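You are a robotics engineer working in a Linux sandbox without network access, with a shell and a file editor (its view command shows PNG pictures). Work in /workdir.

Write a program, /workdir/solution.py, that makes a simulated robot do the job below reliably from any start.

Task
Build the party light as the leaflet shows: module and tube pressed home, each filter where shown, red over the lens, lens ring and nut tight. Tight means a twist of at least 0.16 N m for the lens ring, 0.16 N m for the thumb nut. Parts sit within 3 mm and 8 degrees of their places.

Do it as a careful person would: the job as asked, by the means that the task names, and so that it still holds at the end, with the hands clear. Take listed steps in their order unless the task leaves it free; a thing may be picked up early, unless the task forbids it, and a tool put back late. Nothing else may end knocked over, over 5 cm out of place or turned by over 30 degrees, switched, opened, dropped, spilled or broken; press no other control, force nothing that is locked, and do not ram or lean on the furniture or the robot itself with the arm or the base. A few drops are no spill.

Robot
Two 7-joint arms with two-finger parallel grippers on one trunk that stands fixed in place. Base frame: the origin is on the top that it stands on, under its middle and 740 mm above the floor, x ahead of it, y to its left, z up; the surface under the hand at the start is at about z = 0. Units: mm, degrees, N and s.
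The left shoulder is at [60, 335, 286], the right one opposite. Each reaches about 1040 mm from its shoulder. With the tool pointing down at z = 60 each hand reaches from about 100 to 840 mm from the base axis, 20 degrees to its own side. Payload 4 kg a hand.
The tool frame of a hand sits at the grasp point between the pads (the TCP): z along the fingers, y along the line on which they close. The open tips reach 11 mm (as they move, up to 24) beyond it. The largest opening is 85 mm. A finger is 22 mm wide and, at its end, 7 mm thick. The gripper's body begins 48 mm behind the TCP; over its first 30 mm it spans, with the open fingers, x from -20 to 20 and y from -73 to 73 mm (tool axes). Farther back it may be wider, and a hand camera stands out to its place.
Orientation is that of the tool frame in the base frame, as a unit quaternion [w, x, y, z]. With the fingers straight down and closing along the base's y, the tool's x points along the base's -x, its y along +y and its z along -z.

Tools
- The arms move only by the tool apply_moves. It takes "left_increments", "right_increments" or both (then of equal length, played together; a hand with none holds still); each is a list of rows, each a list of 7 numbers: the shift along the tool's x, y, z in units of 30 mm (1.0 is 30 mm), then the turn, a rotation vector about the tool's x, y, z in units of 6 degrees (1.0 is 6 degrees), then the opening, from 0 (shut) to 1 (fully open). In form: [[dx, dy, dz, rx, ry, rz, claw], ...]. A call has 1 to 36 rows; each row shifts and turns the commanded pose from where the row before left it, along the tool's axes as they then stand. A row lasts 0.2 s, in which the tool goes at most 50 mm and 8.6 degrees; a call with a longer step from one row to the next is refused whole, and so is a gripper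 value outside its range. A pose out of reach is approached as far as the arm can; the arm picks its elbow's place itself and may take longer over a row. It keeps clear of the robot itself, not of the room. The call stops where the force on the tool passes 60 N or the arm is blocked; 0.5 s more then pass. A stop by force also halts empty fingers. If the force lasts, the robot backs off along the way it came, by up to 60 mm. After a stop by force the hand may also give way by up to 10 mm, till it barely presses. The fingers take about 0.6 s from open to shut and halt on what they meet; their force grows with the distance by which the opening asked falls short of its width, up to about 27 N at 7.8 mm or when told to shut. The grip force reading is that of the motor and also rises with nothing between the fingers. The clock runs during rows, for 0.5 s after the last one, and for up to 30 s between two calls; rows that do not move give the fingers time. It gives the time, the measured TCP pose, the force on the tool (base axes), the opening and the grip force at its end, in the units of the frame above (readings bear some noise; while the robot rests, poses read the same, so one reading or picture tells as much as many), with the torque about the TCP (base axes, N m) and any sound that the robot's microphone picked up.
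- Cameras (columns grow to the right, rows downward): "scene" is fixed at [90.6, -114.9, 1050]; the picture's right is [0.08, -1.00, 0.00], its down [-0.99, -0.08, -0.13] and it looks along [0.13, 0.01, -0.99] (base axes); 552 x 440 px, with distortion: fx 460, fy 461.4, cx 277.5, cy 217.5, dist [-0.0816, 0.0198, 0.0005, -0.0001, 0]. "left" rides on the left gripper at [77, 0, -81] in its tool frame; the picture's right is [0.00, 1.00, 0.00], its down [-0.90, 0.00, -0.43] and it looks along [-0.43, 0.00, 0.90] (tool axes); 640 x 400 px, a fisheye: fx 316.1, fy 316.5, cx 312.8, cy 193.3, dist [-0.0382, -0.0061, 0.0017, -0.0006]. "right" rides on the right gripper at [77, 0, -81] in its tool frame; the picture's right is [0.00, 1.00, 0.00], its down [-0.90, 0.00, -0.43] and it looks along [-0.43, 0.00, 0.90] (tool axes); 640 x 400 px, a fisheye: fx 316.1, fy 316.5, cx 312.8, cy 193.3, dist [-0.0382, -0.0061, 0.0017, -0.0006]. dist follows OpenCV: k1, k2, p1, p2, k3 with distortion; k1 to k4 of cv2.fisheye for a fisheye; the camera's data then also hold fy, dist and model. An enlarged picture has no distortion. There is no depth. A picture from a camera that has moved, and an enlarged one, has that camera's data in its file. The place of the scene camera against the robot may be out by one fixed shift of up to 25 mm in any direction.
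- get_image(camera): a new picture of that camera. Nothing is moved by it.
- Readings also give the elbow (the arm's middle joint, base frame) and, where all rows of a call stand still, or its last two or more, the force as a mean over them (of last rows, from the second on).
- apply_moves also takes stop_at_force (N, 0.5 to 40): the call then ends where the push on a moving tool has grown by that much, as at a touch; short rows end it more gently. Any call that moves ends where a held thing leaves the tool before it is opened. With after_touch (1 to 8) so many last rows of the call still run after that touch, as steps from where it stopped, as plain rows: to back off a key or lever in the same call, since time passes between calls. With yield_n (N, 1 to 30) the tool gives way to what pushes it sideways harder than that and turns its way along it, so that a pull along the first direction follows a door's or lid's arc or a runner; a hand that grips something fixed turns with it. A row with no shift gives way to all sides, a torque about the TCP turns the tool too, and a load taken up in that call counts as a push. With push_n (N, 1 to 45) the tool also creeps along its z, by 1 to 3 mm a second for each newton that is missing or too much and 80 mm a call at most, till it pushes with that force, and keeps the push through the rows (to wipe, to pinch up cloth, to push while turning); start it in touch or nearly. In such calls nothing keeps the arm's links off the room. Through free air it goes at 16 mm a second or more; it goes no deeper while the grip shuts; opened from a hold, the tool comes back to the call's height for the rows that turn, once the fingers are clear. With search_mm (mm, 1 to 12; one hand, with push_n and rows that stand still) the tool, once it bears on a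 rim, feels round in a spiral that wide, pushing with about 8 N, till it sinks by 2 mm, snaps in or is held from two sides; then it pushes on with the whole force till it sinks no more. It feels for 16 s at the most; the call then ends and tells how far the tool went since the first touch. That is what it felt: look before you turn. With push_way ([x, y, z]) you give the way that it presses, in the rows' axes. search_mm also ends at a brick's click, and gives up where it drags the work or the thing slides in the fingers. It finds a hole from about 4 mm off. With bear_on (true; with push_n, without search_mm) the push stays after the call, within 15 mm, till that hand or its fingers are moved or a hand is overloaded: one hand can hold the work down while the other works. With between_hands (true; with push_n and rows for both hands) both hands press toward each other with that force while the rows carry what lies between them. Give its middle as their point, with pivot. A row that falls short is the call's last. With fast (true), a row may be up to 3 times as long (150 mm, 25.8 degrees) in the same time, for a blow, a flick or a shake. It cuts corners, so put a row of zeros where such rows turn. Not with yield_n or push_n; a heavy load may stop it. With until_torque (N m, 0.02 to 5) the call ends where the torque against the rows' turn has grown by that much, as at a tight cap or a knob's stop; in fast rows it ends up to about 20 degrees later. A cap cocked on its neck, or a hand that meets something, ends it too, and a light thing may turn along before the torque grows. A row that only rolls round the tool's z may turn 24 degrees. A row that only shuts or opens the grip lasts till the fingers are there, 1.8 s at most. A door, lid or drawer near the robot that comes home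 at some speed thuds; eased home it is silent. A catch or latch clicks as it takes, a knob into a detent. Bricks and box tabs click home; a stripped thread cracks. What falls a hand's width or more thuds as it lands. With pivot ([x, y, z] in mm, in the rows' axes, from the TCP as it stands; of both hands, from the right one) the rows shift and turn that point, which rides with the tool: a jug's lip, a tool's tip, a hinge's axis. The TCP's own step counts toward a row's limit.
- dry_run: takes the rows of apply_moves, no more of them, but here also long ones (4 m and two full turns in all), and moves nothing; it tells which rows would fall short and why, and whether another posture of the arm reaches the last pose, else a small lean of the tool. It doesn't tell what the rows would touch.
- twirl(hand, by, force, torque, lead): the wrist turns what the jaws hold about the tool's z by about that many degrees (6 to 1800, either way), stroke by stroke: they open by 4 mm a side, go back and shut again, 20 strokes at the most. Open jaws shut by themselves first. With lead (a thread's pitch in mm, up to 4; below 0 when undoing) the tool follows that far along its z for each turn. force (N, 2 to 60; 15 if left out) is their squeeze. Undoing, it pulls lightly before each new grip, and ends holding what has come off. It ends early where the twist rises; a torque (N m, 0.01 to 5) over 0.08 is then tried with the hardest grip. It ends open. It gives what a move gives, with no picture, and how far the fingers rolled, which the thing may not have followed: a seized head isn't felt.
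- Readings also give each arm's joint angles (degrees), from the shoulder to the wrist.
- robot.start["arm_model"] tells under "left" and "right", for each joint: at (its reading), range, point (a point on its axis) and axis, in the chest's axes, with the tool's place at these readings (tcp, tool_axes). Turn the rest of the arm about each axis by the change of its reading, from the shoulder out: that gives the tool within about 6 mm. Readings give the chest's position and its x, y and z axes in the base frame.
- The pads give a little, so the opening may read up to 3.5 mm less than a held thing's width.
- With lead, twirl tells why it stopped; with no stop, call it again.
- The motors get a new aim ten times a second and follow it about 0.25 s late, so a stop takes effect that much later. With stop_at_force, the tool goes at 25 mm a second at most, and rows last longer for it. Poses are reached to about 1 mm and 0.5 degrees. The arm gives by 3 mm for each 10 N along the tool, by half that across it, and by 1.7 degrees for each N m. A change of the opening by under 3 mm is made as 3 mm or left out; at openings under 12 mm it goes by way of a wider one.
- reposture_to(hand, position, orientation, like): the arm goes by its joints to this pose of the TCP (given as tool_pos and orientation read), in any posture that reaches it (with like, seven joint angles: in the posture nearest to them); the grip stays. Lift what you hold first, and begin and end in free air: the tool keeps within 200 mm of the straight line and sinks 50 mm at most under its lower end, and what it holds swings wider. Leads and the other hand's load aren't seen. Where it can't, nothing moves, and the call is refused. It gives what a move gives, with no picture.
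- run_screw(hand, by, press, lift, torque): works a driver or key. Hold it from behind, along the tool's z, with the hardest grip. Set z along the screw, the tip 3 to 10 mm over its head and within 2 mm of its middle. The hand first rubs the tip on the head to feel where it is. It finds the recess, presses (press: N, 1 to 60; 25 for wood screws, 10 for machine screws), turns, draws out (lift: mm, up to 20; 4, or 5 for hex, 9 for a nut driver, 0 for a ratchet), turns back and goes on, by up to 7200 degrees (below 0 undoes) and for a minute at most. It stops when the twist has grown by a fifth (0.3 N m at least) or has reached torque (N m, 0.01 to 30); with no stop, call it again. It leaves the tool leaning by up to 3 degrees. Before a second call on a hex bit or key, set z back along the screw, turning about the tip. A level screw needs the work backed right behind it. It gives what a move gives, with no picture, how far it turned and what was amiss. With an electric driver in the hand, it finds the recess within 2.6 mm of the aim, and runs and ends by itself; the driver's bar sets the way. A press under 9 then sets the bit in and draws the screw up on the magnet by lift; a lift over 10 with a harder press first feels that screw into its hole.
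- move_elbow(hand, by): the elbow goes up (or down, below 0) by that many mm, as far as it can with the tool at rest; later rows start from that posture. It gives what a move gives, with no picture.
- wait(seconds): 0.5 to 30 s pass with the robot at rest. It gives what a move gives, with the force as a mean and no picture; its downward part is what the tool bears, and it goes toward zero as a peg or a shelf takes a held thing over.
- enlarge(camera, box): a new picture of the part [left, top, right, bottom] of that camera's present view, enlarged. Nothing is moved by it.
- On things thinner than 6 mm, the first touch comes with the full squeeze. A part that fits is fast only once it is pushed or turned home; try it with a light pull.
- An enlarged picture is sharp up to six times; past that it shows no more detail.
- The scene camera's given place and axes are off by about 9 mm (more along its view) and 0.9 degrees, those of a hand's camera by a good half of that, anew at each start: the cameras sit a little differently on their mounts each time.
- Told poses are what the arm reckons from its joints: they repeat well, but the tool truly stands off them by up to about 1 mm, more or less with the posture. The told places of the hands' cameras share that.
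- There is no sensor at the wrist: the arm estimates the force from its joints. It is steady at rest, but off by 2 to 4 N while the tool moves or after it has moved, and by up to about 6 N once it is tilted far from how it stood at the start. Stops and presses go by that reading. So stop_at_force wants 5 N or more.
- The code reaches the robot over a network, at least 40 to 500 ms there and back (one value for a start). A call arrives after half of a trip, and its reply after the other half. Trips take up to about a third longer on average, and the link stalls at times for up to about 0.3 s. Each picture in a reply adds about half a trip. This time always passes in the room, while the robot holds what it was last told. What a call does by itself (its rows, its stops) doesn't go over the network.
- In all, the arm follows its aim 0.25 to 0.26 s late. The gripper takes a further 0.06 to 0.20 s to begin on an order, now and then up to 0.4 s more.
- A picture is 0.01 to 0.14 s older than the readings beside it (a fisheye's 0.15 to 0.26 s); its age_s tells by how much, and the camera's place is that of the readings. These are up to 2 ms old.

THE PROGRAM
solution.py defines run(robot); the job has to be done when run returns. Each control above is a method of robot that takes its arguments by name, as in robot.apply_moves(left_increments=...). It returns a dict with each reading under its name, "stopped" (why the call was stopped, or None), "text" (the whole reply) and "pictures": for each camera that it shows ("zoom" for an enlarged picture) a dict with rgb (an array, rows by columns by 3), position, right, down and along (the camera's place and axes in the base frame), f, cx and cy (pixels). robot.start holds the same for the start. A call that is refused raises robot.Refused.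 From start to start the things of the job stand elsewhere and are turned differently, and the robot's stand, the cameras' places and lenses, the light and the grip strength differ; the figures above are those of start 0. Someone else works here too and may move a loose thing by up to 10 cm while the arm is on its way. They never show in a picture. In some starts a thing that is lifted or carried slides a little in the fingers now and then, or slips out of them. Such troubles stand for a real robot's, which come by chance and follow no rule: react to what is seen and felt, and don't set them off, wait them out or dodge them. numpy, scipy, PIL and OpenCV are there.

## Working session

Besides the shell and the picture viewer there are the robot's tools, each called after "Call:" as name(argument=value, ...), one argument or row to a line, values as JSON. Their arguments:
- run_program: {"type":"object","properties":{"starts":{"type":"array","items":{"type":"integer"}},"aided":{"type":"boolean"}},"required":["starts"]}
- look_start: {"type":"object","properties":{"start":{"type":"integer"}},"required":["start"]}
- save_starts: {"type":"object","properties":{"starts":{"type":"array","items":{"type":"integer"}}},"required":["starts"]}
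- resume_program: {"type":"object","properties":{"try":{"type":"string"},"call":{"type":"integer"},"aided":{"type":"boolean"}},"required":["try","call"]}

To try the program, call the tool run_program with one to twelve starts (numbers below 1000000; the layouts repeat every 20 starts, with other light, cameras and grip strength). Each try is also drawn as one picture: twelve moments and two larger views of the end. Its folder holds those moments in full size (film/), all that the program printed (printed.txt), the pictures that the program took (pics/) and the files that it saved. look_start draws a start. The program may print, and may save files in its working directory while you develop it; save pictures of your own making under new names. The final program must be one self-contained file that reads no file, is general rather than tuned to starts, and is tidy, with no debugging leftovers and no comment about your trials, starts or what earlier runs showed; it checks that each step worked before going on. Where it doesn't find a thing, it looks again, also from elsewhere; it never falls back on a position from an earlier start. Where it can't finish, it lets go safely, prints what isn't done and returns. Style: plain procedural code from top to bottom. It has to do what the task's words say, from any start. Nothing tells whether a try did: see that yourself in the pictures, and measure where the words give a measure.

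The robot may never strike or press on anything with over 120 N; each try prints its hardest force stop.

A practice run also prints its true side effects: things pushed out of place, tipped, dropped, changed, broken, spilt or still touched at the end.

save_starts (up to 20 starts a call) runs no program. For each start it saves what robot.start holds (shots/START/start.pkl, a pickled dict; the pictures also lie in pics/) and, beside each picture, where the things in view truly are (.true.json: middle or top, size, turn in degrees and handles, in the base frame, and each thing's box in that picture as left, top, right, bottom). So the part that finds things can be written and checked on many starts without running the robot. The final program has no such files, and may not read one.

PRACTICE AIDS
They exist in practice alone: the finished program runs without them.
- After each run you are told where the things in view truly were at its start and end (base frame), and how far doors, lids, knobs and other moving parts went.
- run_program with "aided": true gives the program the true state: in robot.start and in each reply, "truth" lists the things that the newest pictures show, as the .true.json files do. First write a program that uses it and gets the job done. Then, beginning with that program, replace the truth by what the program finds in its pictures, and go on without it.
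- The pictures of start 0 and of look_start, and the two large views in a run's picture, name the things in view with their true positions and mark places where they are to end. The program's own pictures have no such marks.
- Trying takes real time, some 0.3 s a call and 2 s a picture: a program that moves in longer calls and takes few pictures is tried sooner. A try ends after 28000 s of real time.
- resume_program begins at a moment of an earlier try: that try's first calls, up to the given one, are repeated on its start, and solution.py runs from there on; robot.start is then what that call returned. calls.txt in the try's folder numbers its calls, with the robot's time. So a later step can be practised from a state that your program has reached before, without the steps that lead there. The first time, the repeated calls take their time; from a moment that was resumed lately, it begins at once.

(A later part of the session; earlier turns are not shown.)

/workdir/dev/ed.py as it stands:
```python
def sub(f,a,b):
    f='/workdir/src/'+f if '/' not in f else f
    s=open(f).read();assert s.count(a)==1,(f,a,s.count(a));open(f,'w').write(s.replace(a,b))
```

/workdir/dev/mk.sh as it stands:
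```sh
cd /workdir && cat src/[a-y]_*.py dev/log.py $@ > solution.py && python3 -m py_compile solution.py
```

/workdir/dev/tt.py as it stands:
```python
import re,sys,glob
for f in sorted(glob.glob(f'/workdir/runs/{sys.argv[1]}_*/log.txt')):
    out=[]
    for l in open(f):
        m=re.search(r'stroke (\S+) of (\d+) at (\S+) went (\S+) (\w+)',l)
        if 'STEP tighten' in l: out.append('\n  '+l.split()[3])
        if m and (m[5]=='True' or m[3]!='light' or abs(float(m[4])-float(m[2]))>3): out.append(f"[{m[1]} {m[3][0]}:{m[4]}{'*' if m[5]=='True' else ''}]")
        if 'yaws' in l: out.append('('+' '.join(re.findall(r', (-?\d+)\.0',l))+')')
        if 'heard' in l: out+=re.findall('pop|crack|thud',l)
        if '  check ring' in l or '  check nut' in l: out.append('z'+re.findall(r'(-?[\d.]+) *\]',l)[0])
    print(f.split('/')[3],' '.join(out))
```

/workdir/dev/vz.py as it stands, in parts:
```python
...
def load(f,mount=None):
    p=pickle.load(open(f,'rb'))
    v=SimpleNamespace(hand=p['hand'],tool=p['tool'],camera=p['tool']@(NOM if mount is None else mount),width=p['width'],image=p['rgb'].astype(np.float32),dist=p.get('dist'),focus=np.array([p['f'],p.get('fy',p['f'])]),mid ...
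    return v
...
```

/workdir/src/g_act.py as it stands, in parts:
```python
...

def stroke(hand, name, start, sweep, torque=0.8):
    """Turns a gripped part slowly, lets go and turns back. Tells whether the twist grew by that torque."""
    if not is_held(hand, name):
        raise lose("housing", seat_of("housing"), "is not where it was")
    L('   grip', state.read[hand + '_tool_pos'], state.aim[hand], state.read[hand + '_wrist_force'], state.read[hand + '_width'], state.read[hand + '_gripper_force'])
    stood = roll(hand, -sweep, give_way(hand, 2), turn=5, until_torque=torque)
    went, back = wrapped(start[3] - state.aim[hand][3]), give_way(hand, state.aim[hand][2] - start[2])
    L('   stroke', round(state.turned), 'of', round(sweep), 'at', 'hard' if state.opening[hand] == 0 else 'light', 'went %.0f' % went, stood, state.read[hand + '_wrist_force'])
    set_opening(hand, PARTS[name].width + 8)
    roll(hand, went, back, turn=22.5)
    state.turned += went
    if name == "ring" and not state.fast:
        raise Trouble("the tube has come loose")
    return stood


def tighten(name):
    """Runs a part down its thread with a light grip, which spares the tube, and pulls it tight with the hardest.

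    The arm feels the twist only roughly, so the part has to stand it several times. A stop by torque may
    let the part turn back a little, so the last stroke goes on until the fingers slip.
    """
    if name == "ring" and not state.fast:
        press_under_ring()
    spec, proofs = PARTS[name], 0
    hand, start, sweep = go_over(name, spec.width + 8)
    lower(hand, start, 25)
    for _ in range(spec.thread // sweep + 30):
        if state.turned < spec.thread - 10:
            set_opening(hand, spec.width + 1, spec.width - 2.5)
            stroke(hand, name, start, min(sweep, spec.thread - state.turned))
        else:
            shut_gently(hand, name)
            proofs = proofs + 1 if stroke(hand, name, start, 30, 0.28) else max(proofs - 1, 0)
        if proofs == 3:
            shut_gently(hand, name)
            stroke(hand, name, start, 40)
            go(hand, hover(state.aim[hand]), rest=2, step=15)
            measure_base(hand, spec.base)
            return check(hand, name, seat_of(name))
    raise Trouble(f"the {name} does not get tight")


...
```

Call:
run_program(
  starts=[20,21,23,24,25,26,28,30,32,35,36,38],
  aided=true,
)

```text
start 20: the program ran to its end; ended at 936 s after 436 calls; force stops 0; side effects: none; picture: runs/048_start20/film.png
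truly, at the start (base frame, mm): party light housing middle [391.0, 34.0, 66.0], turned 23.0 degrees; filter wheel middle [290.0, -392.0, 12.0], turned -15.0 degrees; red filter middle [177.0, -236.0, 9.0], turned 15.0 degrees; green filter middle [378.0, -256.0, 9.0], turned 138.0 degrees; blue filter middle [243.0, -230.0, 9.0], turned -136.0 degrees; yellow filter middle [203.0, -60.0, 9.0], turned 16.0 degrees; led module middle [142.0, 150.0, 12.0], turned 93.0 degrees; lens tube middle [282.0, -141.0, 21.0], turned -79.0 degrees; lens ring middle [276.0, 205.0, 8.0], turned 2.0 degrees; thumb nut middle [321.0, 270.0, 8.0], turned -73.0 degrees; leaflet middle [611.0, -153.0, 133.0], turned -90.0 degrees; lamp holder block middle [245.0, 70.0, 8.0], turned -90.0 degrees; pitch knob middle [405.0, -500.0, 9.0], turned -90.0 degrees; volume knob middle [435.0, -540.0, 9.0], turned -90.0 degrees; idler wheel middle [440.0, -600.0, 8.0], turned -90.0 degrees
truly, at the end (base frame, mm): party light housing middle [391.0, 34.0, 66.0], turned 23.0 degrees; filter wheel middle [402.0, 39.0, 109.0], turned -157.0 degrees; red filter middle [356.0, 19.0, 106.0], turned -142.0 degrees; green filter middle [422.0, -8.0, 106.0], turned 71.0 degrees; blue filter middle [448.0, 58.0, 106.0], turned -114.0 degrees; yellow filter middle [382.0, 85.0, 106.0], turned 119.0 degrees; lens tube middle [356.0, 19.0, 61.0], turned 126.0 degrees; lens ring middle [356.0, 19.0, 82.0], turned -21.0 degrees; thumb nut middle [402.0, 39.0, 129.0], turned -123.0 degrees; platter middle [303.0, -585.0, 20.0], turned -90.0 degrees
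Setback: the right arm stopped: stopped (right hand): the held thing left the tool; the commanded pose is now the measured one
done ['module', 'tube', 'ring', 'wheel', 'red', 'yellow', 'blue', 'green', 'nut']

start 21: the program ran to its end; ended at 884 s after 414 calls; force stops 0; side effects: none; picture: runs/048_start21/film.png
truly, at the start (base frame, mm): party light housing middle [264.0, 35.0, 66.0], turned -5.0 degrees; filter wheel middle [387.0, -151.0, 12.0], turned -101.0 degrees; red filter middle [184.0, -321.0, 9.0], turned -81.0 degrees; green filter middle [399.0, 153.0, 9.0], turned 71.0 degrees; blue filter middle [173.0, -136.0, 9.0], turned 126.0 degrees; yellow filter middle [255.0, -149.0, 9.0], turned -130.0 degrees; led module middle [240.0, -70.0, 12.0], turned 75.0 degrees; lens tube middle [394.0, 78.0, 21.0], turned 109.0 degrees; lens ring middle [416.0, 307.0, 8.0], turned 87.0 degrees; thumb nut middle [334.0, 173.0, 8.0], turned -101.0 degrees; leaflet middle [600.0, 22.0, 133.0], turned -88.0 degrees; lamp holder block middle [245.0, 170.0, 8.0], turned -90.0 degrees; pitch knob middle [405.0, -400.0, 9.0], turned -90.0 degrees; volume knob middle [435.0, -440.0, 9.0], turned -90.0 degrees; platter middle [303.0, -485.0, 20.0], turned -90.0 degrees
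truly, at the end (base frame, mm): party light housing middle [264.0, 35.0, 66.0], turned -5.0 degrees; filter wheel middle [276.0, 34.0, 109.0], turned -5.0 degrees; red filter middle [226.0, 38.0, 106.0], turned 54.0 degrees; green filter middle [271.0, -17.0, 106.0], turned -24.0 degrees; blue filter middle [326.0, 29.0, 106.0], turned 121.0 degrees; yellow filter middle [280.0, 84.0, 106.0], turned -45.0 degrees; lens tube middle [226.0, 38.0, 61.0], turned -40.0 degrees; lens ring middle [226.0, 38.0, 82.0], turned 73.0 degrees; thumb nut middle [276.0, 33.0, 129.0], turned 63.0 degrees; turntable plinth middle [320.0, -740.0, 29.0], turned -90.0 degrees; platter middle [303.0, -485.0, 20.0], turned -90.0 degrees
done ['module', 'tube', 'ring', 'wheel', 'red', 'yellow', 'blue', 'green', 'nut']

start 23: the program ran to its end; ended at 993 s after 444 calls; force stops 0; side effects: none; picture: runs/048_start23/film.png
truly, at the start (base frame, mm): party light housing middle [386.0, 161.0, 66.0], turned -12.0 degrees; filter wheel middle [414.0, -161.0, 12.0], turned -135.0 degrees; red filter middle [154.0, -241.0, 9.0], turned -24.0 degrees; green filter middle [356.0, 279.0, 9.0], turned 48.0 degrees; blue filter middle [248.0, 15.0, 9.0], turned -103.0 degrees; yellow filter middle [219.0, 131.0, 9.0], turned 174.0 degrees; led module middle [451.0, 395.0, 12.0], turned -64.0 degrees; lens tube middle [314.0, 393.0, 21.0], turned 149.0 degrees; lens ring middle [427.0, 314.0, 8.0], turned -143.0 degrees; thumb nut middle [215.0, 201.0, 8.0], turned -120.0 degrees; leaflet middle [609.0, 179.0, 133.0], turned -89.0 degrees; pitch knob middle [405.0, -300.0, 9.0], turned -90.0 degrees; lamp holder block middle [245.0, 270.0, 8.0], turned -90.0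 degrees
truly, at the end (base frame, mm): party light housing middle [385.0, 161.0, 66.0], turned -13.0 degrees; filter wheel middle [397.0, 158.0, 109.0], turned -13.0 degrees; red filter middle [348.0, 169.0, 106.0], turned 163.0 degrees; green filter middle [386.0, 109.0, 106.0], turned 66.0 degrees; blue filter middle [446.0, 147.0, 106.0], turned -116.0 degrees; yellow filter middle [408.0, 207.0, 106.0], turned -159.0 degrees; led module middle [348.0, 169.0, 55.0], turned -94.0 degrees; lens tube middle [348.0, 169.0, 61.0], turned 10.0 degrees; lens ring middle [348.0, 169.0, 82.0], turned -160.0 degrees; thumb nut middle [397.0, 158.0, 129.0], turned 27.0 degrees; turntable plinth middle [320.0, -640.0, 29.0], turned -90.0 degrees
done ['module', 'tube', 'ring', 'wheel', 'red', 'yellow', 'blue', 'green', 'nut']

start 24: the program ran to its end; ended at 829 s after 410 calls; force stops 0; side effects: none; picture: runs/048_start24/film.png
truly, at the start (base frame, mm): party light housing middle [238.0, 9.0, 66.0], turned -153.0 degrees; filter wheel middle [410.0, -170.0, 12.0], turned -89.0 degrees; red filter middle [393.0, -294.0, 9.0], turned 122.0 degrees; green filter middle [268.0, 336.0, 9.0], turned 112.0 degrees; blue filter middle [92.0, -184.0, 9.0], turned 167.0 degrees; yellow filter middle [209.0, -225.0, 9.0], turned -99.0 degrees; led module middle [271.0, 245.0, 12.0], turned -84.0 degrees; lens tube middle [332.0, 253.0, 21.0], turned 7.0 degrees; lens ring middle [426.0, 31.0, 8.0], turned -78.0 degrees; thumb nut middle [454.0, -45.0, 8.0], turned -26.0 degrees; leaflet middle [604.0, 63.0, 133.0], turned -88.0 degrees; lamp holder block middle [245.0, 170.0, 8.0], turned -90.0 degrees; pitch knob middle [405.0, -400.0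, 9.0], turned -90.0 degrees; volume knob middle [435.0, -440.0, 9.0], turned -90.0 degrees
truly, at the end (base frame, mm): party light housing middle [238.0, 9.0, 66.0], turned -153.0 degrees; filter wheel middle [227.0, 3.0, 109.0], turned -63.0 degrees; red filter middle [272.0, 26.0, 106.0], turned 149.0 degrees; green filter middle [204.0, 48.0, 106.0], turned -169.0 degrees; blue filter middle [183.0, -20.0, 106.0], turned 14.0 degrees; yellow filter middle [250.0, -41.0, 106.0], turned -162.0 degrees; led module middle [272.0, 26.0, 55.0], turned -33.0 degrees; lens tube middle [272.0, 26.0, 61.0], turned -6.0 degrees; lens ring middle [272.0, 26.0, 82.0], turned 99.0 degrees; thumb nut middle [227.0, 4.0, 129.0], turned -2.0 degrees; turntable plinth middle [320.0, -740.0, 29.0], turned -90.0 degrees; platter middle [303.0, -485.0, 20.0], turned -90.0 degrees
done ['module', 'tube', 'ring', 'wheel', 'red', 'yellow', 'blue', 'green', 'nut']

start 25: the program ran to its end; ended at 620 s after 267 calls; force stops 0; side effects: none; picture: runs/048_start25/film.png
truly, at the start (base frame, mm): party light housing middle [324.0, 48.0, 66.0], turned -171.0 degrees; filter wheel middle [380.0, -226.0, 12.0], turned 14.0 degrees; red filter middle [125.0, -244.0, 9.0], turned 29.0 degrees; green filter middle [244.0, 263.0, 9.0], turned 111.0 degrees; blue filter middle [395.0, -94.0, 9.0], turned -6.0 degrees; yellow filter middle [161.0, -55.0, 9.0], turned 46.0 degrees; led module middle [521.0, 312.0, 12.0], turned -44.0 degrees; lens tube middle [465.0, 75.0, 21.0], turned 77.0 degrees; lens ring middle [347.0, 177.0, 8.0], turned -60.0 degrees; thumb nut middle [145.0, 225.0, 8.0], turned 88.0 degrees; leaflet middle [616.0, 18.0, 133.0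], turned -90.0 degrees; lamp holder block middle [245.0, 170.0, 8.0], turned -90.0 degrees; pitch knob middle [405.0, -400.0, 9.0], turned -90.0 degrees; volume knob middle [435.0, -440.0, 9.0], turned -90.0 degrees; platter middle [303.0, -485.0, 20.0], turned -90.0 degrees; idler wheel middle [440.0, -500.0, 8.0], turned -90.0 degrees
truly, at the end (base frame, mm): party light housing middle [324.0, 48.0, 66.0], turned -171.0 degrees; filter wheel middle [312.0, 46.0, 109.0], turned 99.0 degrees; red filter middle [361.0, 54.0, 106.0], turned 25.0 degrees; green filter middle [244.0, 263.0, 9.0], turned 111.0 degrees; blue filter middle [395.0, -94.0, 9.0], turned -6.0 degrees; yellow filter middle [206.0, -39.0, 16.0], turned -19.0 degrees; led module middle [362.0, 54.0, 55.0], turned -56.0 degrees; lens tube middle [362.0, 54.0, 61.0], turned 20.0 degrees; lens ring middle [362.0, 54.0, 82.0], turned 35.0 degrees; thumb nut middle [145.0, 225.0, 8.0], turned 88.0 degrees; lamp holder block middle [245.0, 170.0, 8.0], turned -90.0 degrees
Setback: the left arm stopped: stopped (left hand): the held thing left the tool; the commanded pose is now the measured one
Setback: the left arm stopped: stopped (left hand): the held thing left the tool; the commanded pose is now the measured one
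Setback: cannot reach the yellow
Setback: cannot reach the yellow
Setback: cannot reach the yellow
Setback: cannot reach the yellow
Setback: cannot reach the yellow
ABORT ['module', 'tube', 'ring', 'wheel', 'red']

start 26: the program ran to its end; ended at 990 s after 417 calls; force stops 0; side effects: none; picture: runs/048_start26/film.png
truly, at the start (base frame, mm): party light housing middle [197.0, 32.0, 66.0], turned -7.0 degrees; filter wheel middle [372.0, -267.0, 12.0], turned 87.0 degrees; red filter middle [143.0, -260.0, 9.0], turned 121.0 degrees; green filter middle [63.0, 146.0, 9.0], turned 105.0 degrees; blue filter middle [276.0, -99.0, 9.0], turned -149.0 degrees; yellow filter middle [394.0, -6.0, 9.0], turned -109.0 degrees; led module middle [324.0, 173.0, 12.0], turned -36.0 degrees; lens tube middle [306.0, 270.0, 21.0], turned -110.0 degrees; lens ring middle [423.0, 91.0, 8.0], turned -113.0 degrees; thumb nut middle [333.0, -29.0, 8.0], turned 59.0 degrees; leaflet middle [603.0, 66.0, 133.0], turned -94.0 degrees; pitch knob middle [405.0, -400.0, 9.0], turned -90.0 degrees; lamp holder block middle [245.0, 170.0, 8.0], turned -90.0 degrees; volume knob middle [435.0, -440.0, 9.0], turned -90.0 degrees; idler wheel middle [440.0, -500.0, 8.0], turned -90.0 degrees; platter middle [303.0, -485.0, 20.0], turned -90.0 degrees
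truly, at the end (base frame, mm): party light housing middle [197.0, 32.0, 66.0], turned -7.0 degrees; filter wheel middle [209.0, 31.0, 109.0], turned 174.0 degrees; red filter middle [159.0, 36.0, 106.0], turned 4.0 degrees; green filter middle [204.0, -19.0, 106.0], turned -93.0 degrees; blue filter middle [259.0, 25.0, 106.0], turned -45.0 degrees; yellow filter middle [215.0, 81.0, 106.0], turned -25.0 degrees; led module middle [159.0, 37.0, 55.0], turned -86.0 degrees; lens tube middle [159.0, 37.0, 61.0], turned -67.0 degrees; lens ring middle [159.0, 37.0, 82.0], turned -137.0 degrees; thumb nut middle [209.0, 31.0, 129.0], turned -147.0 degrees; turntable plinth middle [320.0, -740.0, 29.0], turned -90.0 degrees; platter middle [303.0, -485.0, 20.0], turned -90.0 degrees
done ['module', 'tube', 'ring', 'wheel', 'red', 'yellow', 'blue', 'green', 'nut']

start 28: the program ran to its end; ended at 980 s after 458 calls; force stops 0; side effects: none; picture: runs/048_start28/film.png
truly, at the start (base frame, mm): party light housing middle [285.0, -77.0, 66.0], turned 14.0 degrees; filter wheel middle [375.0, -393.0, 12.0], turned -89.0 degrees; red filter middle [149.0, -302.0, 9.0], turned 136.0 degrees; green filter middle [266.0, 119.0, 9.0], turned -119.0 degrees; blue filter middle [131.0, -29.0, 9.0], turned 116.0 degrees; yellow filter middle [218.0, -227.0, 9.0], turned 60.0 degrees; led module middle [121.0, 36.0, 12.0], turned -145.0 degrees; lens tube middle [120.0, -159.0, 21.0], turned -42.0 degrees; lens ring middle [262.0, 185.0, 8.0], turned 101.0 degrees; thumb nut middle [207.0, 142.0, 8.0], turned -87.0 degrees; leaflet middle [553.0, -59.0, 133.0], turned -95.0 degrees; pitch knob middle [355.0, -500.0, 9.0], turned -90.0 degrees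; volume knob middle [385.0, -540.0, 9.0], turned -90.0 degrees; lamp holder block middle [195.0, 70.0, 8.0], turned -90.0 degrees; idler wheel middle [390.0, -600.0, 8.0], turned -90.0 degrees; platter middle [253.0, -585.0, 20.0], turned -90.0 degrees
truly, at the end (base frame, mm): party light housing middle [285.0, -77.0, 66.0], turned 14.0 degrees; filter wheel middle [296.0, -74.0, 109.0], turned 104.0 degrees; red filter middle [248.0, -86.0, 106.0], turned -48.0 degrees; green filter middle [309.0, -122.0, 106.0], turned 165.0 degrees; blue filter middle [344.0, -62.0, 106.0], turned -63.0 degrees; yellow filter middle [284.0, -25.0, 106.0], turned 5.0 degrees; led module middle [248.0, -86.0, 56.0], turned 88.0 degrees; lens tube middle [248.0, -86.0, 61.0], turned -135.0 degrees; lens ring middle [248.0, -86.0, 82.0], turned 86.0 degrees; thumb nut middle [296.0, -74.0, 129.0], turned 107.0 degrees; platter middle [253.0, -585.0, 20.0], turned -90.0 degrees; turntable plinth middle [270.0, -840.0, 29.0], turned -90.0 degrees
done ['module', 'tube', 'ring', 'wheel', 'red', 'yellow', 'blue', 'green', 'nut']

start 30: the program ran to its end; ended at 953 s after 471 calls; force stops 0; side effects: none; picture: runs/048_start30/film.png
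truly, at the start (base frame, mm): party light housing middle [234.0, -196.0, 66.0], turned 74.0 degrees; filter wheel middle [327.0, -431.0, 12.0], turned -97.0 degrees; red filter middle [188.0, -428.0, 9.0], turned -114.0 degrees; green filter middle [395.0, 147.0, 9.0], turned -136.0 degrees; blue filter middle [87.0, -188.0, 9.0], turned -170.0 degrees; yellow filter middle [4.0, -449.0, 9.0], turned -58.0 degrees; led module middle [108.0, 80.0, 12.0], turned 93.0 degrees; lens tube middle [229.0, 168.0, 21.0], turned 152.0 degrees; lens ring middle [404.0, -14.0, 8.0], turned -132.0 degrees; thumb nut middle [281.0, -46.0, 8.0], turned 95.0 degrees; volume knob middle [385.0, -590.0, 9.0], turned -90.0 degrees; pitch knob middle [355.0, -550.0, 9.0], turned -90.0 degrees; leaflet middle [565.0, -103.0, 133.0], turned -90.0 degrees; idler wheel middle [390.0, -650.0, 8.0], turned -90.0 degrees; motor pulley middle [380.0, -710.0, 8.0], turned -90.0 degrees; platter middle [253.0, -635.0, 20.0], turned -90.0 degrees
truly, at the end (base frame, mm): party light housing middle [234.0, -196.0, 66.0], turned 74.0 degrees; filter wheel middle [237.0, -185.0, 109.0], turned 74.0 degrees; red filter middle [223.0, -232.0, 106.0], turned -130.0 degrees; green filter middle [285.0, -199.0, 106.0], turned -152.0 degrees; blue filter middle [251.0, -136.0, 106.0], turned -157.0 degrees; yellow filter middle [189.0, -170.0, 106.0], turned 146.0 degrees; thumb nut middle [237.0, -184.0, 129.0], turned -42.0 degrees; platter middle [253.0, -635.0, 20.0], turned -90.0 degrees
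Setback: the tube was missed
done ['module', 'tube', 'ring', 'wheel', 'red', 'yellow', 'blue', 'green', 'nut']

start 32: the program ran to its end; ended at 638 s after 257 calls; force stops 0; side effects: none; picture: runs/048_start32/film.png
truly, at the start (base frame, mm): party light housing middle [197.0, 79.0, 66.0], turned -90.0 degrees; filter wheel middle [218.0, -214.0, 12.0], turned -98.0 degrees; red filter middle [43.0, -108.0, 9.0], turned -180.0 degrees; green filter middle [91.0, 43.0, 9.0], turned 179.0 degrees; blue filter middle [76.0, -56.0, 9.0], turned 71.0 degrees; yellow filter middle [144.0, -57.0, 9.0], turned 12.0 degrees; led module middle [337.0, 250.0, 12.0], turned -52.0 degrees; lens tube middle [315.0, -65.0, 21.0], turned 150.0 degrees; lens ring middle [317.0, 76.0, 8.0], turned 91.0 degrees; thumb nut middle [244.0, 257.0, 8.0], turned 47.0 degrees; leaflet middle [514.0, 56.0, 133.0], turned -89.0 degrees; pitch knob middle [305.0, -350.0, 9.0], turned -90.0 degrees; lamp holder block middle [145.0, 220.0, 8.0], turned -90.0 degrees; volume knob middle [335.0, -390.0, 9.0], turned -90.0 degrees
truly, at the end (base frame, mm): party light housing middle [197.0, 79.0, 66.0], turned -90.0 degrees; filter wheel middle [197.0, 67.0, 109.0], turned 0.0 degrees; red filter middle [-26.0, -72.0, 9.0], turned 174.0 degrees; green filter middle [220.0, 340.0, 9.0], turned 9.0 degrees; blue filter middle [76.0, -56.0, 9.0], turned 71.0 degrees; yellow filter middle [144.0, -57.0, 9.0], turned 12.0 degrees; lens tube middle [197.0, 117.0, 61.0], turned 164.0 degrees; lens ring middle [197.0, 117.0, 82.0], turned -15.0 degrees; thumb nut middle [244.0, 257.0, 8.0], turned 47.0 degrees
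Setback: the red was missed
Setback: cannot reach the red
Setback: cannot reach the red
Setback: cannot reach the red
Setback: cannot reach the red
Setback: cannot reach the red
Setback: cannot reach the red
ABORT ['module', 'tube', 'ring', 'wheel']

start 35: the program ran to its end; ended at 872 s after 425 calls; force stops 0; side effects: none; picture: runs/048_start35/film.png
truly, at the start (base frame, mm): party light housing middle [245.0, -80.0, 66.0], turned -90.0 degrees; filter wheel middle [353.0, -322.0, 12.0], turned -89.0 degrees; red filter middle [113.0, -194.0, 9.0], turned -113.0 degrees; green filter middle [300.0, 108.0, 9.0], turned -63.0 degrees; blue filter middle [393.0, -96.0, 9.0], turned -137.0 degrees; yellow filter middle [205.0, -304.0, 9.0], turned -9.0 degrees; led module middle [145.0, -132.0, 12.0], turned 86.0 degrees; lens tube middle [175.0, 150.0, 21.0], turned -62.0 degrees; lens ring middle [309.0, 242.0, 8.0], turned -20.0 degrees; thumb nut middle [349.0, 5.0, 8.0], turned 18.0 degrees; leaflet middle [551.0, 29.0, 133.0], turned -87.0 degrees; lamp holder block middle [195.0, 70.0, 8.0], turned -90.0 degrees; pitch knob middle [355.0, -500.0, 9.0], turned -90.0 degrees; volume knob middle [385.0, -540.0, 9.0], turned -90.0 degrees
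truly, at the end (base frame, mm): party light housing middle [245.0, -80.0, 66.0], turned -90.0 degrees; filter wheel middle [245.0, -92.0, 109.0], turned 0.0 degrees; red filter middle [246.0, -42.0, 106.0], turned -163.0 degrees; green filter middle [195.0, -92.0, 106.0], turned 117.0 degrees; blue filter middle [245.0, -142.0, 106.0], turned 102.0 degrees; yellow filter middle [296.0, -92.0, 106.0], turned -10.0 degrees; lens tube middle [245.0, -42.0, 61.0], turned -27.0 degrees; lens ring middle [245.0, -42.0, 82.0], turned -138.0 degrees; thumb nut middle [245.0, -92.0, 129.0], turned 98.0 degrees; platter middle [253.0, -585.0, 20.0], turned -90.0 degrees; turntable plinth middle [270.0, -840.0, 29.0], turned -90.0 degrees
done ['module', 'tube', 'ring', 'wheel', 'red', 'yellow', 'blue', 'green', 'nut']

start 36: the program ran to its end; ended at 879 s after 431 calls; force stops 0; side effects: none; picture: runs/048_start36/film.png
truly, at the start (base frame, mm): party light housing middle [376.0, -527.0, 66.0], turned 0.0 degrees; filter wheel middle [531.0, -329.0, 12.0], turned 151.0 degrees; red filter middle [234.0, -155.0, 9.0], turned 36.0 degrees; green filter middle [322.0, -113.0, 9.0], turned 93.0 degrees; blue filter middle [621.0, -498.0, 9.0], turned -157.0 degrees; yellow filter middle [573.0, -560.0, 9.0], turned 32.0 degrees; led module middle [239.0, -53.0, 12.0], turned 49.0 degrees; lens tube middle [341.0, -250.0, 21.0], turned 156.0 degrees; lens ring middle [74.0, -128.0, 8.0], turned -89.0 degrees; thumb nut middle [276.0, -225.0, 8.0], turned 20.0 degrees; leaflet middle [558.0, -50.0, 133.0], turned -45.0 degrees; pitch knob middle [711.0, -491.0, 9.0], turned -45.0 degrees; platter middle [699.0, -624.0, 20.0], turned -45.0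 degrees; volume knob middle [760.0, -499.0, 9.0], turned -45.0 degrees
truly, at the end (base frame, mm): party light housing middle [376.0, -527.0, 66.0], turned 0.0 degrees; filter wheel middle [388.0, -527.0, 109.0], turned 90.0 degrees; red filter middle [338.0, -527.0, 106.0], turned 36.0 degrees; green filter middle [388.0, -577.0, 106.0], turned 2.0 degrees; blue filter middle [438.0, -527.0, 106.0], turned -157.0 degrees; yellow filter middle [388.0, -477.0, 106.0], turned 122.0 degrees; led module middle [338.0, -527.0, 55.0], turned 74.0 degrees; lens tube middle [338.0, -527.0, 61.0], turned -86.0 degrees; lens ring middle [338.0, -527.0, 82.0], turned -90.0 degrees; thumb nut middle [388.0, -527.0, 129.0], turned 40.0 degrees; leaflet middle [558.0, -50.0, 133.0], turned -45.0 degrees
done ['module', 'tube', 'ring', 'wheel', 'red', 'yellow', 'blue', 'green', 'nut']

start 38: the program ran to its end; ended at 880 s after 449 calls; force stops 0; side effects: none; picture: runs/048_start38/film.png
truly, at the start (base frame, mm): party light housing middle [328.0, -21.0, 66.0], turned -174.0 degrees; filter wheel middle [381.0, -210.0, 12.0], turned 108.0 degrees; red filter middle [188.0, -138.0, 9.0], turned 174.0 degrees; green filter middle [434.0, 93.0, 9.0], turned 65.0 degrees; blue filter middle [257.0, -236.0, 9.0], turned 99.0 degrees; yellow filter middle [187.0, -244.0, 9.0], turned 113.0 degrees; led module middle [232.0, 239.0, 12.0], turned -178.0 degrees; lens tube middle [465.0, 253.0, 21.0], turned -126.0 degrees; lens ring middle [305.0, 302.0, 8.0], turned -176.0 degrees; thumb nut middle [168.0, 65.0, 8.0], turned 105.0 degrees; lamp holder block middle [245.0, 170.0, 8.0], turned -90.0 degrees; leaflet middle [614.0, 0.0, 133.0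], turned -91.0 degrees; pitch knob middle [405.0, -400.0, 9.0], turned -90.0 degrees; volume knob middle [435.0, -440.0, 9.0], turned -90.0 degrees
truly, at the end (base frame, mm): party light housing middle [328.0, -21.0, 66.0], turned -174.0 degrees; filter wheel middle [316.0, -22.0, 109.0], turned 97.0 degrees; red filter middle [365.0, -17.0, 106.0], turned 177.0 degrees; green filter middle [310.0, 27.0, 106.0], turned 161.0 degrees; blue filter middle [267.0, -28.0, 106.0], turned -17.0 degrees; yellow filter middle [322.0, -72.0, 106.0], turned 30.0 degrees; led module middle [366.0, -17.0, 55.0], turned -23.0 degrees; lens tube middle [366.0, -17.0, 61.0], turned 15.0 degrees; lens ring middle [366.0, -17.0, 82.0], turned -14.0 degrees; thumb nut middle [316.0, -22.0, 129.0], turned 101.0 degrees; turntable plinth middle [320.0, -740.0, 29.0], turned -90.0 degrees; platter middle [303.0, -485.0, 20.0], turned -90.0 degrees
Setback: the left arm stopped: stopped (left hand): the held thing left the tool; the commanded pose is now the measured one
Setback: the blue was missed
done ['module', 'tube', 'ring', 'wheel', 'red', 'yellow', 'blue', 'green', 'nut']
```

```bash
cd /workdir; python3 dev/tt.py 048 | sed 's/\[[0-9]* l:[0-9]*\*\?\] //g'; grep -A60 "STEP mount yellow" runs/048_start25/log.txt | grep -v "  fit .* q 0\.[45]" | cut -c1-170 | head -50
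```

```text
048_start20 z-0.1 
  ring [900 h:21*] (12 152 23) [921 h:3*] (11 151 23) [924 h:17*] (-2 144 23) [941 h:40] (-21 126 23) z0.2 thud z0.9 
  nut [2160 h:30] (-106 -157 23) [2190 h:9*] (-116 -157 23) [2199 h:11*] (-118 -157 23) [2210 h:11*] (-118 -157 23) [2221 h:40] (-123 -157 23) z0.6
048_start21 z-0.9 
  ring [900 h:8*] (83 -33 -5) [908 h:4*] (80 -34 -5) [912 h:4*] (77 -36 -5) [917 h:10*] (73 -40 -5) z0.3 z0.8 
  nut [2160 h:13*] (74 -5 -5) [2173 h:30] (63 -5 -5) [2203 h:12*] (63 -5 -5) [2215 h:14*] (63 -5 -5) [2228 h:11*] (63 -5 -5) [2240 h:40] (63 -5 -5) z0.8
048_start23 z-1. 
  ring [900 h:17*] (-140 27 -12) [917 h:6*] (-143 26 -12) [924 h:4*] (-144 24 -12) [928 h:30*] (-160 10 -13) z0. z1.5 
  nut [2160 h:6*] (32 -13 -13) [2166 h:5*] (32 -13 -13) [2171 h:10*] (28 -13 -13) [2181 h:40] (27 -13 -13) z0.4
048_start24 z-0.7 
  ring [900 h:21*] (120 13 -153) [921 h:5*] (117 11 -153) [926 h:3*] (117 10 -153) [929 h:40] (99 -6 -153) z0.5 z2. 
  nut [2160 h:18*] (8 -63 -153) [2178 h:16*] (1 -63 -153) [2194 h:21*] (-2 -63 -153) [2215 h:40] (-2 -63 -153) z0.4
048_start25 z-1.2 
  ring [900 h:24*] (58 42 -171) [924 h:4*] (57 40 -171) [929 h:6*] (54 38 -171) [934 h:40] (35 20 -171) z-0.3 thud thud
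048_start26 z-0.6 
  ring [900 h:4*] (-110 -53 -7) [904 h:28*] (-131 -60 -7) [932 h:4*] (-130 -62 -7) [936 h:14*] (-137 -67 -7) z0.7 z1.3 
  nut [2160 h:30] (-139 174 -7) [2190 h:12*] (-138 174 -7) [2202 h:15*] (-141 174 -7) [2217 h:30] (-147 174 -7) [2247 h:2*] (-147 174 -7) [2248 h:23*] (-147 174 -7) [2271 h:40] (-147 174 -7) z0.3
048_start28 z-1.1 
  ring [900 h:11*] (117 -111 14) [911 h:3*] (115 -111 14) [914 h:21*] (104 -119 14) [935 h:40] (86 -135 14) z0. z0.3 
  nut [2160 h:30] (125 104 14) [2190 h:12*] (117 104 14) [2202 h:7*] (108 104 14) [2209 h:9*] (107 104 14) [2218 h:40] (107 104 14) z-0.1
048_start30 pop z-0. 
  ring [900 h:2*] (-58 62 74) [902 h:2*] (-59 61 74) [904 h:3*] (-61 60 74) [907 h:31*] (-73 48 74) z0.5 z0.6 
  nut [2160 h:12*] (-37 74 74) [2172 h:17*] (-42 74 74) [2189 h:1*] (-39 74 74) [2190 h:40] (-42 74 74) z0.9
048_start32 pop z-0.2 
  ring [900 h:28*] (-9 170 -90) [928 h:3*] (-9 169 -90) [930 h:2*] (-10 168 -90) [933 h:12*] (-15 164 -90) z0.2
048_start35 pop z-1.2 
  ring [900 h:7*] (-110 -6 -90) [907 h:2*] (-112 -7 -90) [909 h:5*] (-118 -8 -90) [914 h:40] (-138 -27 -90) z-0.1 z2.6 
  nut [2160 h:30] (102 0 -90) [2190 h:3*] (98 0 -90) [2193 h:3*] (98 0 -90) [2196 h:4*] (98 0 -90) [2200 h:40] (98 0 -90) z1.1
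048_start36 z-1. 
  ring [900 h:5*] (-60 -67 0) [905 h:7*] (-66 -69 0) [912 h:2*] (-68 -69 0) [913 h:38*] (-89 -86 0) z0.2 z0.9 
  nut [2160 h:15*] (40 90 0) [2175 h:11*] (40 90 0) [2186 h:11*] (40 90 0) [2197 h:40] (40 90 0) z0.2
048_start38 thud pop z-0.1 
  ring [900 h:9*] (16 37 -174) [909 h:9*] (7 35 -174) [918 h:3*] (6 34 -174) [922 h:40] (-14 15 -174) z0.6 z1. 
  nut [2160 h:30] (101 97 -174) [2190 h:16*] (102 97 -174) [2206 h:16*] (101 97 -174) [2222 h:15*] (102 97 -174) [2237 h:40] (101 97 -174) z2.3
 485.0 STEP mount yellow call 215
 485.0 mount yellow
 485.0 pick yellow left [161.1 -56.8  32.    0.    0. ]
 488.1 travel left [161.1 -56.8 102.    0.    0. ]
 492.7   truth yellow ([161.0, -55.0, 9.0], 46.0, 0, [0.0, 17.0])
 492.7   fit 43 filter [160.6 -55.4   0. ] moved [-0.5  1.4  0. ] [0. 0. 0.] q 0.93
 502.5    ! ['heard: thud']
 502.5 travel left [320.8  -3.9 190.  -81.    0.2]
 503.5    ! ['stopped (left hand): the held thing left the tool; the commanded pose is now the measured one']
 503.5 travel TROUBLE the left arm stopped: stopped (left hand): the held thing left the tool; the commanded pose is now the measured one
 503.5 back_off
 506.6 mount yellow
 506.6 find yellow
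 506.6 survey
 506.6 travel right [150.  -85.  334.   69.8  25. ]
 506.6 park left
 506.6 travel left [ 60. 630. 350.  90.   0.]
 530.7 scan right
 530.7   fit 46 filter [159.8 -52.3   0. ] moved [-0.2  3.7  0. ] [0. 0. 0.] q 0.94
 530.7 pick yellow left [159.8 -52.3  32.  340.    0. ]
 541.3 travel left [159.8 -52.3 102.  340.    0. ]
 541.3 park right
 541.3 travel right [  60. -630.  350.  -90.    0.]
 565.3   truth yellow ([159.0, -54.0, 9.0], 58.0, 0, [0.0, 17.0])
 565.3   fit 47 filter [158.2 -54.2   0. ] moved [-1.5 -1.9  0. ] [0. 0. 0.] q 0.96
 574.6 travel left [320.8  -4.1 190.  -80.9   0.1]
 577.4    ! ['heard: thud', 'stopped (left hand): the held thing left the tool; the commanded pose is now the measured one']
 577.4 travel TROUBLE the left arm stopped: stopped (left hand): the held thing left the tool; the commanded pose is now the measured one
 577.4 back_off
 580.6 mount yellow
 580.6 find yellow
 580.6 survey
 580.6 travel right [188.2 -76.  334.   63.2  25. ]
 580.6 park left
 580.6 travel left [ 60. 630. 350.  90.   0.]
 602.2 scan right
 602.2   fit 49 filter [204.3 -45.5  15.6] moved [10.1  0.5  0. ] [0.  0.  9.9] q 0.66
 602.2   fit 49 filter [204.3 -45.3  15.6] moved [7.2 1.8 0. ] [ 0.   0.  -4.1] q 0.95
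 602.2   fit 49 filter [211.5 -23.5  15.6] moved [8.5 1.4 0. ] [-0.   0.  -4.1] q 0.78
 602.2 mount TROUBLE cannot reach the yellow
 602.2 back_off
 610.7 mount yellow
 610.7 mount TROUBLE cannot reach the yellow
 610.7 back_off
 613.2 mount yellow
 613.2 mount TROUBLE cannot reach the yellow
 613.2 back_off
 616.4 mount yellow
 616.4 mount TROUBLE cannot reach the yellow
 616.4 back_off
```

```bash
cd /workdir; grep -A40 "STEP mount red" runs/048_start32/log.txt | grep -v "  fit .* q 0\.[45]" | cut -c1-170 | head -30
```

```text
 547.4 STEP mount red call 232
 547.4 mount red
 547.4 pick red left [  46.4 -110.2   33.6  160.    10. ]
 550.5 travel left [  46.4 -110.2  103.6  160.    10. ]
 566.8   truth red ([43.0, -108.0, 9.0], -180.0, 0, [0.0, 17.0])
 566.8   fit 50 filter [  43.3 -107.9    0. ] moved [0.5 1.  0. ] [0. 0. 0.] q 0.99
 573.1 pick TROUBLE the red was missed
 573.1 back_off
 577.4 mount red
 577.4 find red
 577.4 survey
 577.4 travel right [  45.6 -139.5  334.    94.3   25. ]
 577.4 park left
 577.4 travel left [ 60. 630. 350.  90.   0.]
 602.7 scan right
 602.7   fit 52 filter [-26.5 -72.4   0. ] moved [ 9.5 -0.4  0. ] [0. 0. 0.] q 0.92
 602.7 mount TROUBLE cannot reach the red
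 602.7 back_off
 614.3 mount red
 614.3 mount TROUBLE cannot reach the red
 614.3 back_off
 620.0 mount red
 620.0 mount TROUBLE cannot reach the red
 620.0 back_off
 626.0 mount red
 626.0 mount TROUBLE cannot reach the red
 626.0 back_off
 632.9 mount red
 632.9 mount TROUBLE cannot reach the red
 632.9 back_off
```

View /workdir/runs/048_start32/film.png

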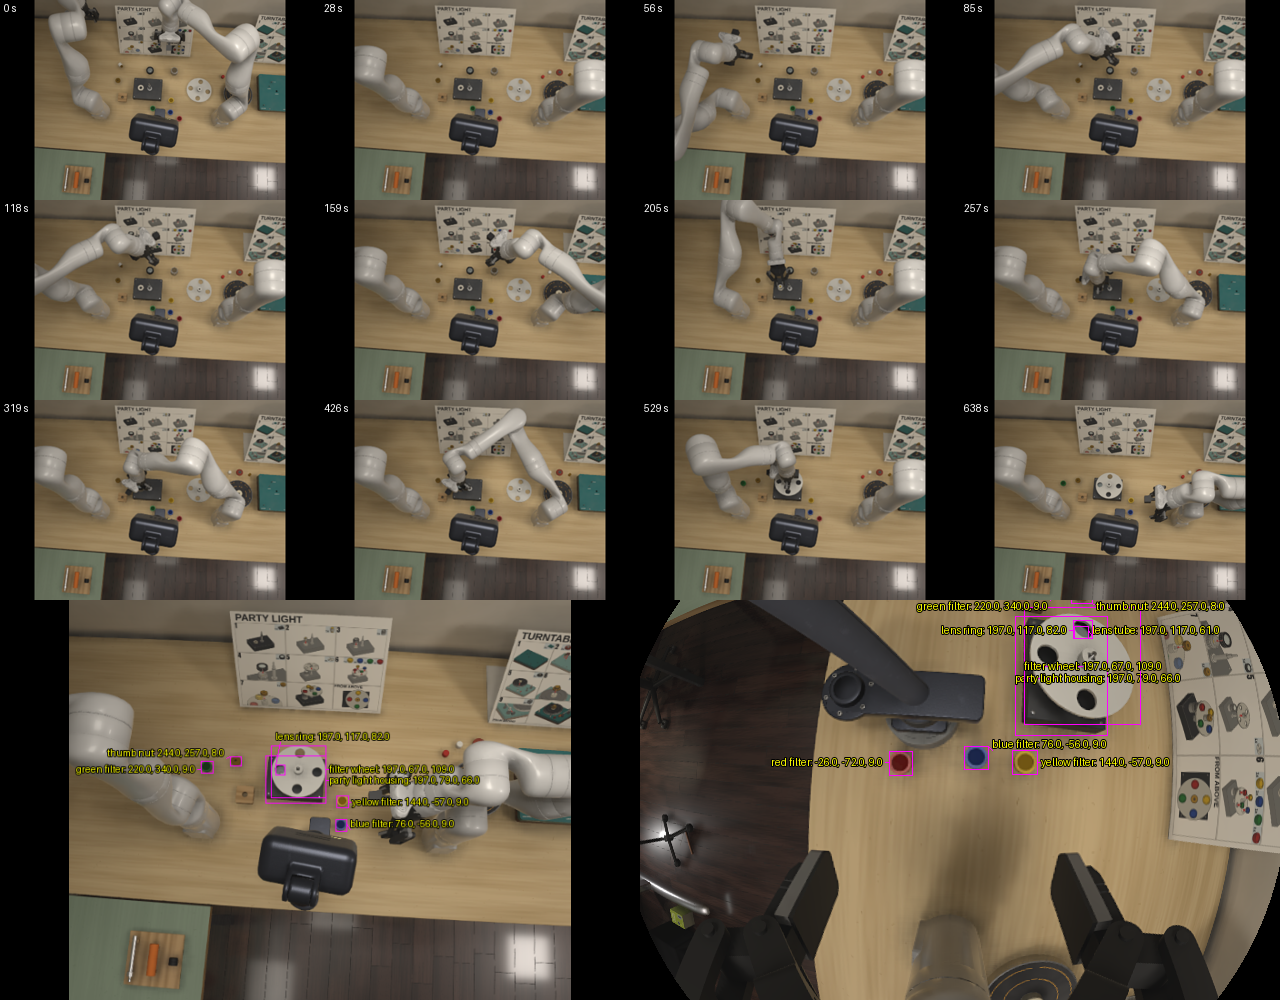

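```bash
cd /workdir; python3 - <<'EOF'
exec(open('/workdir/dev/ed.py').read())
sub('g_act.py','torque=0.8):','torque=0.5):')
sub('g_act.py','stroke(hand, name, start, 40)','stroke(hand, name, start, 35)')
EOF
sh dev/mk.sh; python3 - <<'EOF'
import re,glob,numpy as np
for f in sorted(glob.glob('/workdir/runs/0[34]*/log.txt')):
    L=open(f).read().splitlines()
    for i,l in enumerate(L):
        m=re.search(r'pick TROUBLE the (\w+) (was missed|is not where|has moved)',l) or re.search('thud()',l)
        if m:
            nm=m[1] or [re.search(r'pick (\w+)',x)[1] for x in L[:i] if re.search(r'pick (\w+) (left|right)',x)][-1]
            tr=lambda x:re.search(r'truth '+nm+r' \(\[(.*?)\], (\S+), (\d+)',x)
            a=[tr(x) for x in L[:i] if tr(x)][-1:];b=[tr(x) for x in L[i:] if tr(x)][:1]
            if a and b:
                p,q=(np.array(eval(x[0][1])) for x in (a,b));print(f.split('/')[3],nm,m[0][-10:],p,q,'d %.0f'%np.linalg.norm((p-q)[:2]),'tilt',b[0][3])
EOF
python3 -c "
import pickle;d=pickle.load(open('/workdir/shots/0/start.pkl','rb'));print([j['range'] for j in d['arm_model']['left']['joints']] if 'joints' in d['arm_model']['left'] else d['arm_model']['left'])"
```

```text
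036_start2 module was missed [136. 180.  11.] [199. 180.  12.] d 63 tilt 90
036_start8 yellow was missed [ 218. -227.    9.] [ 185. -183.    9.] d 55 tilt 0
037_start1 ring thud [416. 307. 172.] [535. 422.   8.] d 165 tilt 0
037_start1 red thud [ 184. -321.  166.] [573. 689.   9.] d 1082 tilt 0
037_start1 nut thud [334. 173. 170.] [316. 447.   8.] d 275 tilt 0
037_start1 module  has moved [ 99. -92.  12.] [ 99. -92.  12.] d 0 tilt 90
037_start1 ring thud [534. 422. 172.] [512. 703.   8.] d 282 tilt 180
037_start1 red thud [573. 689. 167.] [438. 691.   9.] d 135 tilt 0
037_start1 nut thud [315. 446. 170.] [546. 446.   8.] d 231 tilt 180
037_start13 module thud [273. 224. 174.] [379. 513.  14.] d 308 tilt 180
037_start13 ring thud [ 91. 202. 172.] [ 436. -390.    8.] d 685 tilt 0
037_start13 blue thud [153. -31. 166.] [453. 267.   9.] d 423 tilt 180
037_start13 nut thud [353. 181. 170.] [ 524. -387.    8.] d 593 tilt 0
037_start13 module thud [423. 136. 173.] [394. 546.  14.] d 411 tilt 180
037_start13 ring thud [ 436. -389.  172.] [ 544. -478.    8.] d 140 tilt 180
037_start13 blue thud [ 423. -383.  176.] [348. 412.   9.] d 799 tilt 0
037_start13 nut thud [ 524. -387.  171.] [424. 421.   8.] d 814 tilt 180
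037_start14 ring thud [217. 162. 172.] [362. 443.   8.] d 316 tilt 0
037_start14 module thud [ 257. -257.  174.] [ 464. -476.   14.] d 301 tilt 0
037_start14 tube thud [  95. -115.  175.] [478. 645.  21.] d 851 tilt 180
037_start14 yellow thud [ 409. -417.  166.] [  76. -566.    9.] d 365 tilt 0
037_start14 module thud [ 464. -476.  169.] [ 525. -315.   12.] d 172 tilt 90
037_start14 nut thud [ 267. -298.  176.] [285. 667.   8.] d 965 tilt 180
037_start17 red thud [  95. -106.  166.] [505. 813.   9.] d 1006 tilt 0
037_start17 tube thud [294. 256. 175.] [ 105. -228.   21.] d 520 tilt 180
037_start17 ring thud [282.  91. 172.] [345. 525.   8.] d 439 tilt 0
037_start3 module thud [451. 396. 173.] [150. 661.  12.] d 401 tilt 90
037_start3 ring thud [426. 313. 172.] [485. 595.   8.] d 288 tilt 180
037_start3 nut thud [215. 201. 170.] [ 493. -197.   11.] d 485 tilt 168
037_start3 module thud [149. 660. 173.] [371. 823.  14.] d 275 tilt 180
037_start3 ring thud [382. -19. 180.] [153. 829.   8.] d 878 tilt 180
037_start6 module thud [324. 173. 173.] [269. 691.  12.] d 521 tilt 90
037_start6 red thud [ 143. -260.  166.] [217. 479.   9.] d 743 tilt 180
038_start16 ring thud [  74. -128.    8.] [ 357. -310.    8.] d 336 tilt 0
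038_start2 wheel was missed [ 419. -200.   12.] [ 359. -173.   12.] d 66 tilt 0
038_start5 ring  not where [417. 163.   8.] [417. 163.   8.] d 0 tilt 0
038_start7 green thud [ 417. -108.    9.] [ 399. -114.    9.] d 19 tilt 0
038_start7 nut was missed [275. 234.   8.] [276. 159.   8.] d 75 tilt 0
038_start9 module was missed [304. 217.  12.] [298. 276.  12.] d 59 tilt 90
044_start0 green was missed [ 378. -256.    9.] [ 339. -175.    9.] d 90 tilt 0
044_start22 nut was missed [210. -41.   8.] [ 259. -102.    8.] d 78 tilt 0
044_start29 tube was missed [364. -33.  21.] [328.  39.  21.] d 80 tilt 0
044_start5 tube  has moved [106. 104.  21.] [106. 104.  21.] d 0 tilt 0
046_start10 module was missed [ 381. -255.   12.] [ 413. -308.   12.] d 62 tilt 90
046_start14 module thud [ 255. -262.  173.] [ 166. -314.   14.] d 103 tilt 180
046_start14 ring was missed [217. 162.   8.] [162. 238.   8.] d 94 tilt 0
046_start17 module was missed [168. -49.  12.] [ 177. -135.   12.] d 86 tilt 90
046_start6 red was missed [ 143. -260.    9.] [ 240. -274.    9.] d 98 tilt 0
048_start20 nut thud [321. 270.   8.] [386. 157.   8.] d 130 tilt 0
048_start25 yellow thud [161. -55.   9.] [159. -54.   9.] d 2 tilt 0
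048_start30 tube was missed [229. 168.  21.] [251.  84.  21.] d 87 tilt 0
048_start38 tube thud [465. 253.  21.] [447. 131.  21.] d 123 tilt 0
048_start38 blue was missed [ 257. -236.    9.] [ 323. -231.    9.] d 66 tilt 0
{'at': [-4.92, 10.79, -30.11, 88.55, 5.44, 82.11, 154.37], 'range': [[-175.0, 175.0], [-126.0, 126.0], [-175.0, 175.0], [2.0, 145.0], [-175.0, 175.0], [-117.0, 117.0], [-175.0, 175.0]], 'point': [[60.0, 330.0, -128.3], [59.5, 335.4, 0.0], [98.2, 345.1, 206.7], [134.8, 342.7, 414.0], [318.5, 248.0, 386.0], [413.2, 202.7, 371.5], [413.1, 202.5, 204.0]], 'axis': [[0.0, 0.0, -1.0], [-0.0857, 0.9963, 0.0], [0.1865, 0.016, 0.9823], [0.4168, 0.9041, -0.0939], [0.8941, -0.4264, -0.137], [0.4305, 0.9026, 0.0], [0.0002, -0.0002, -1.0]], 'slides': [False, False, False, False, False, False, False], 'tcp': [413.2, 202.5, 62.0], 'tool_axes': [[-1.0, -0.0023, -0.0002], [-0.0023, 1.0, -0.0002], [0.0002, -0.0002, -1.0]]}
```

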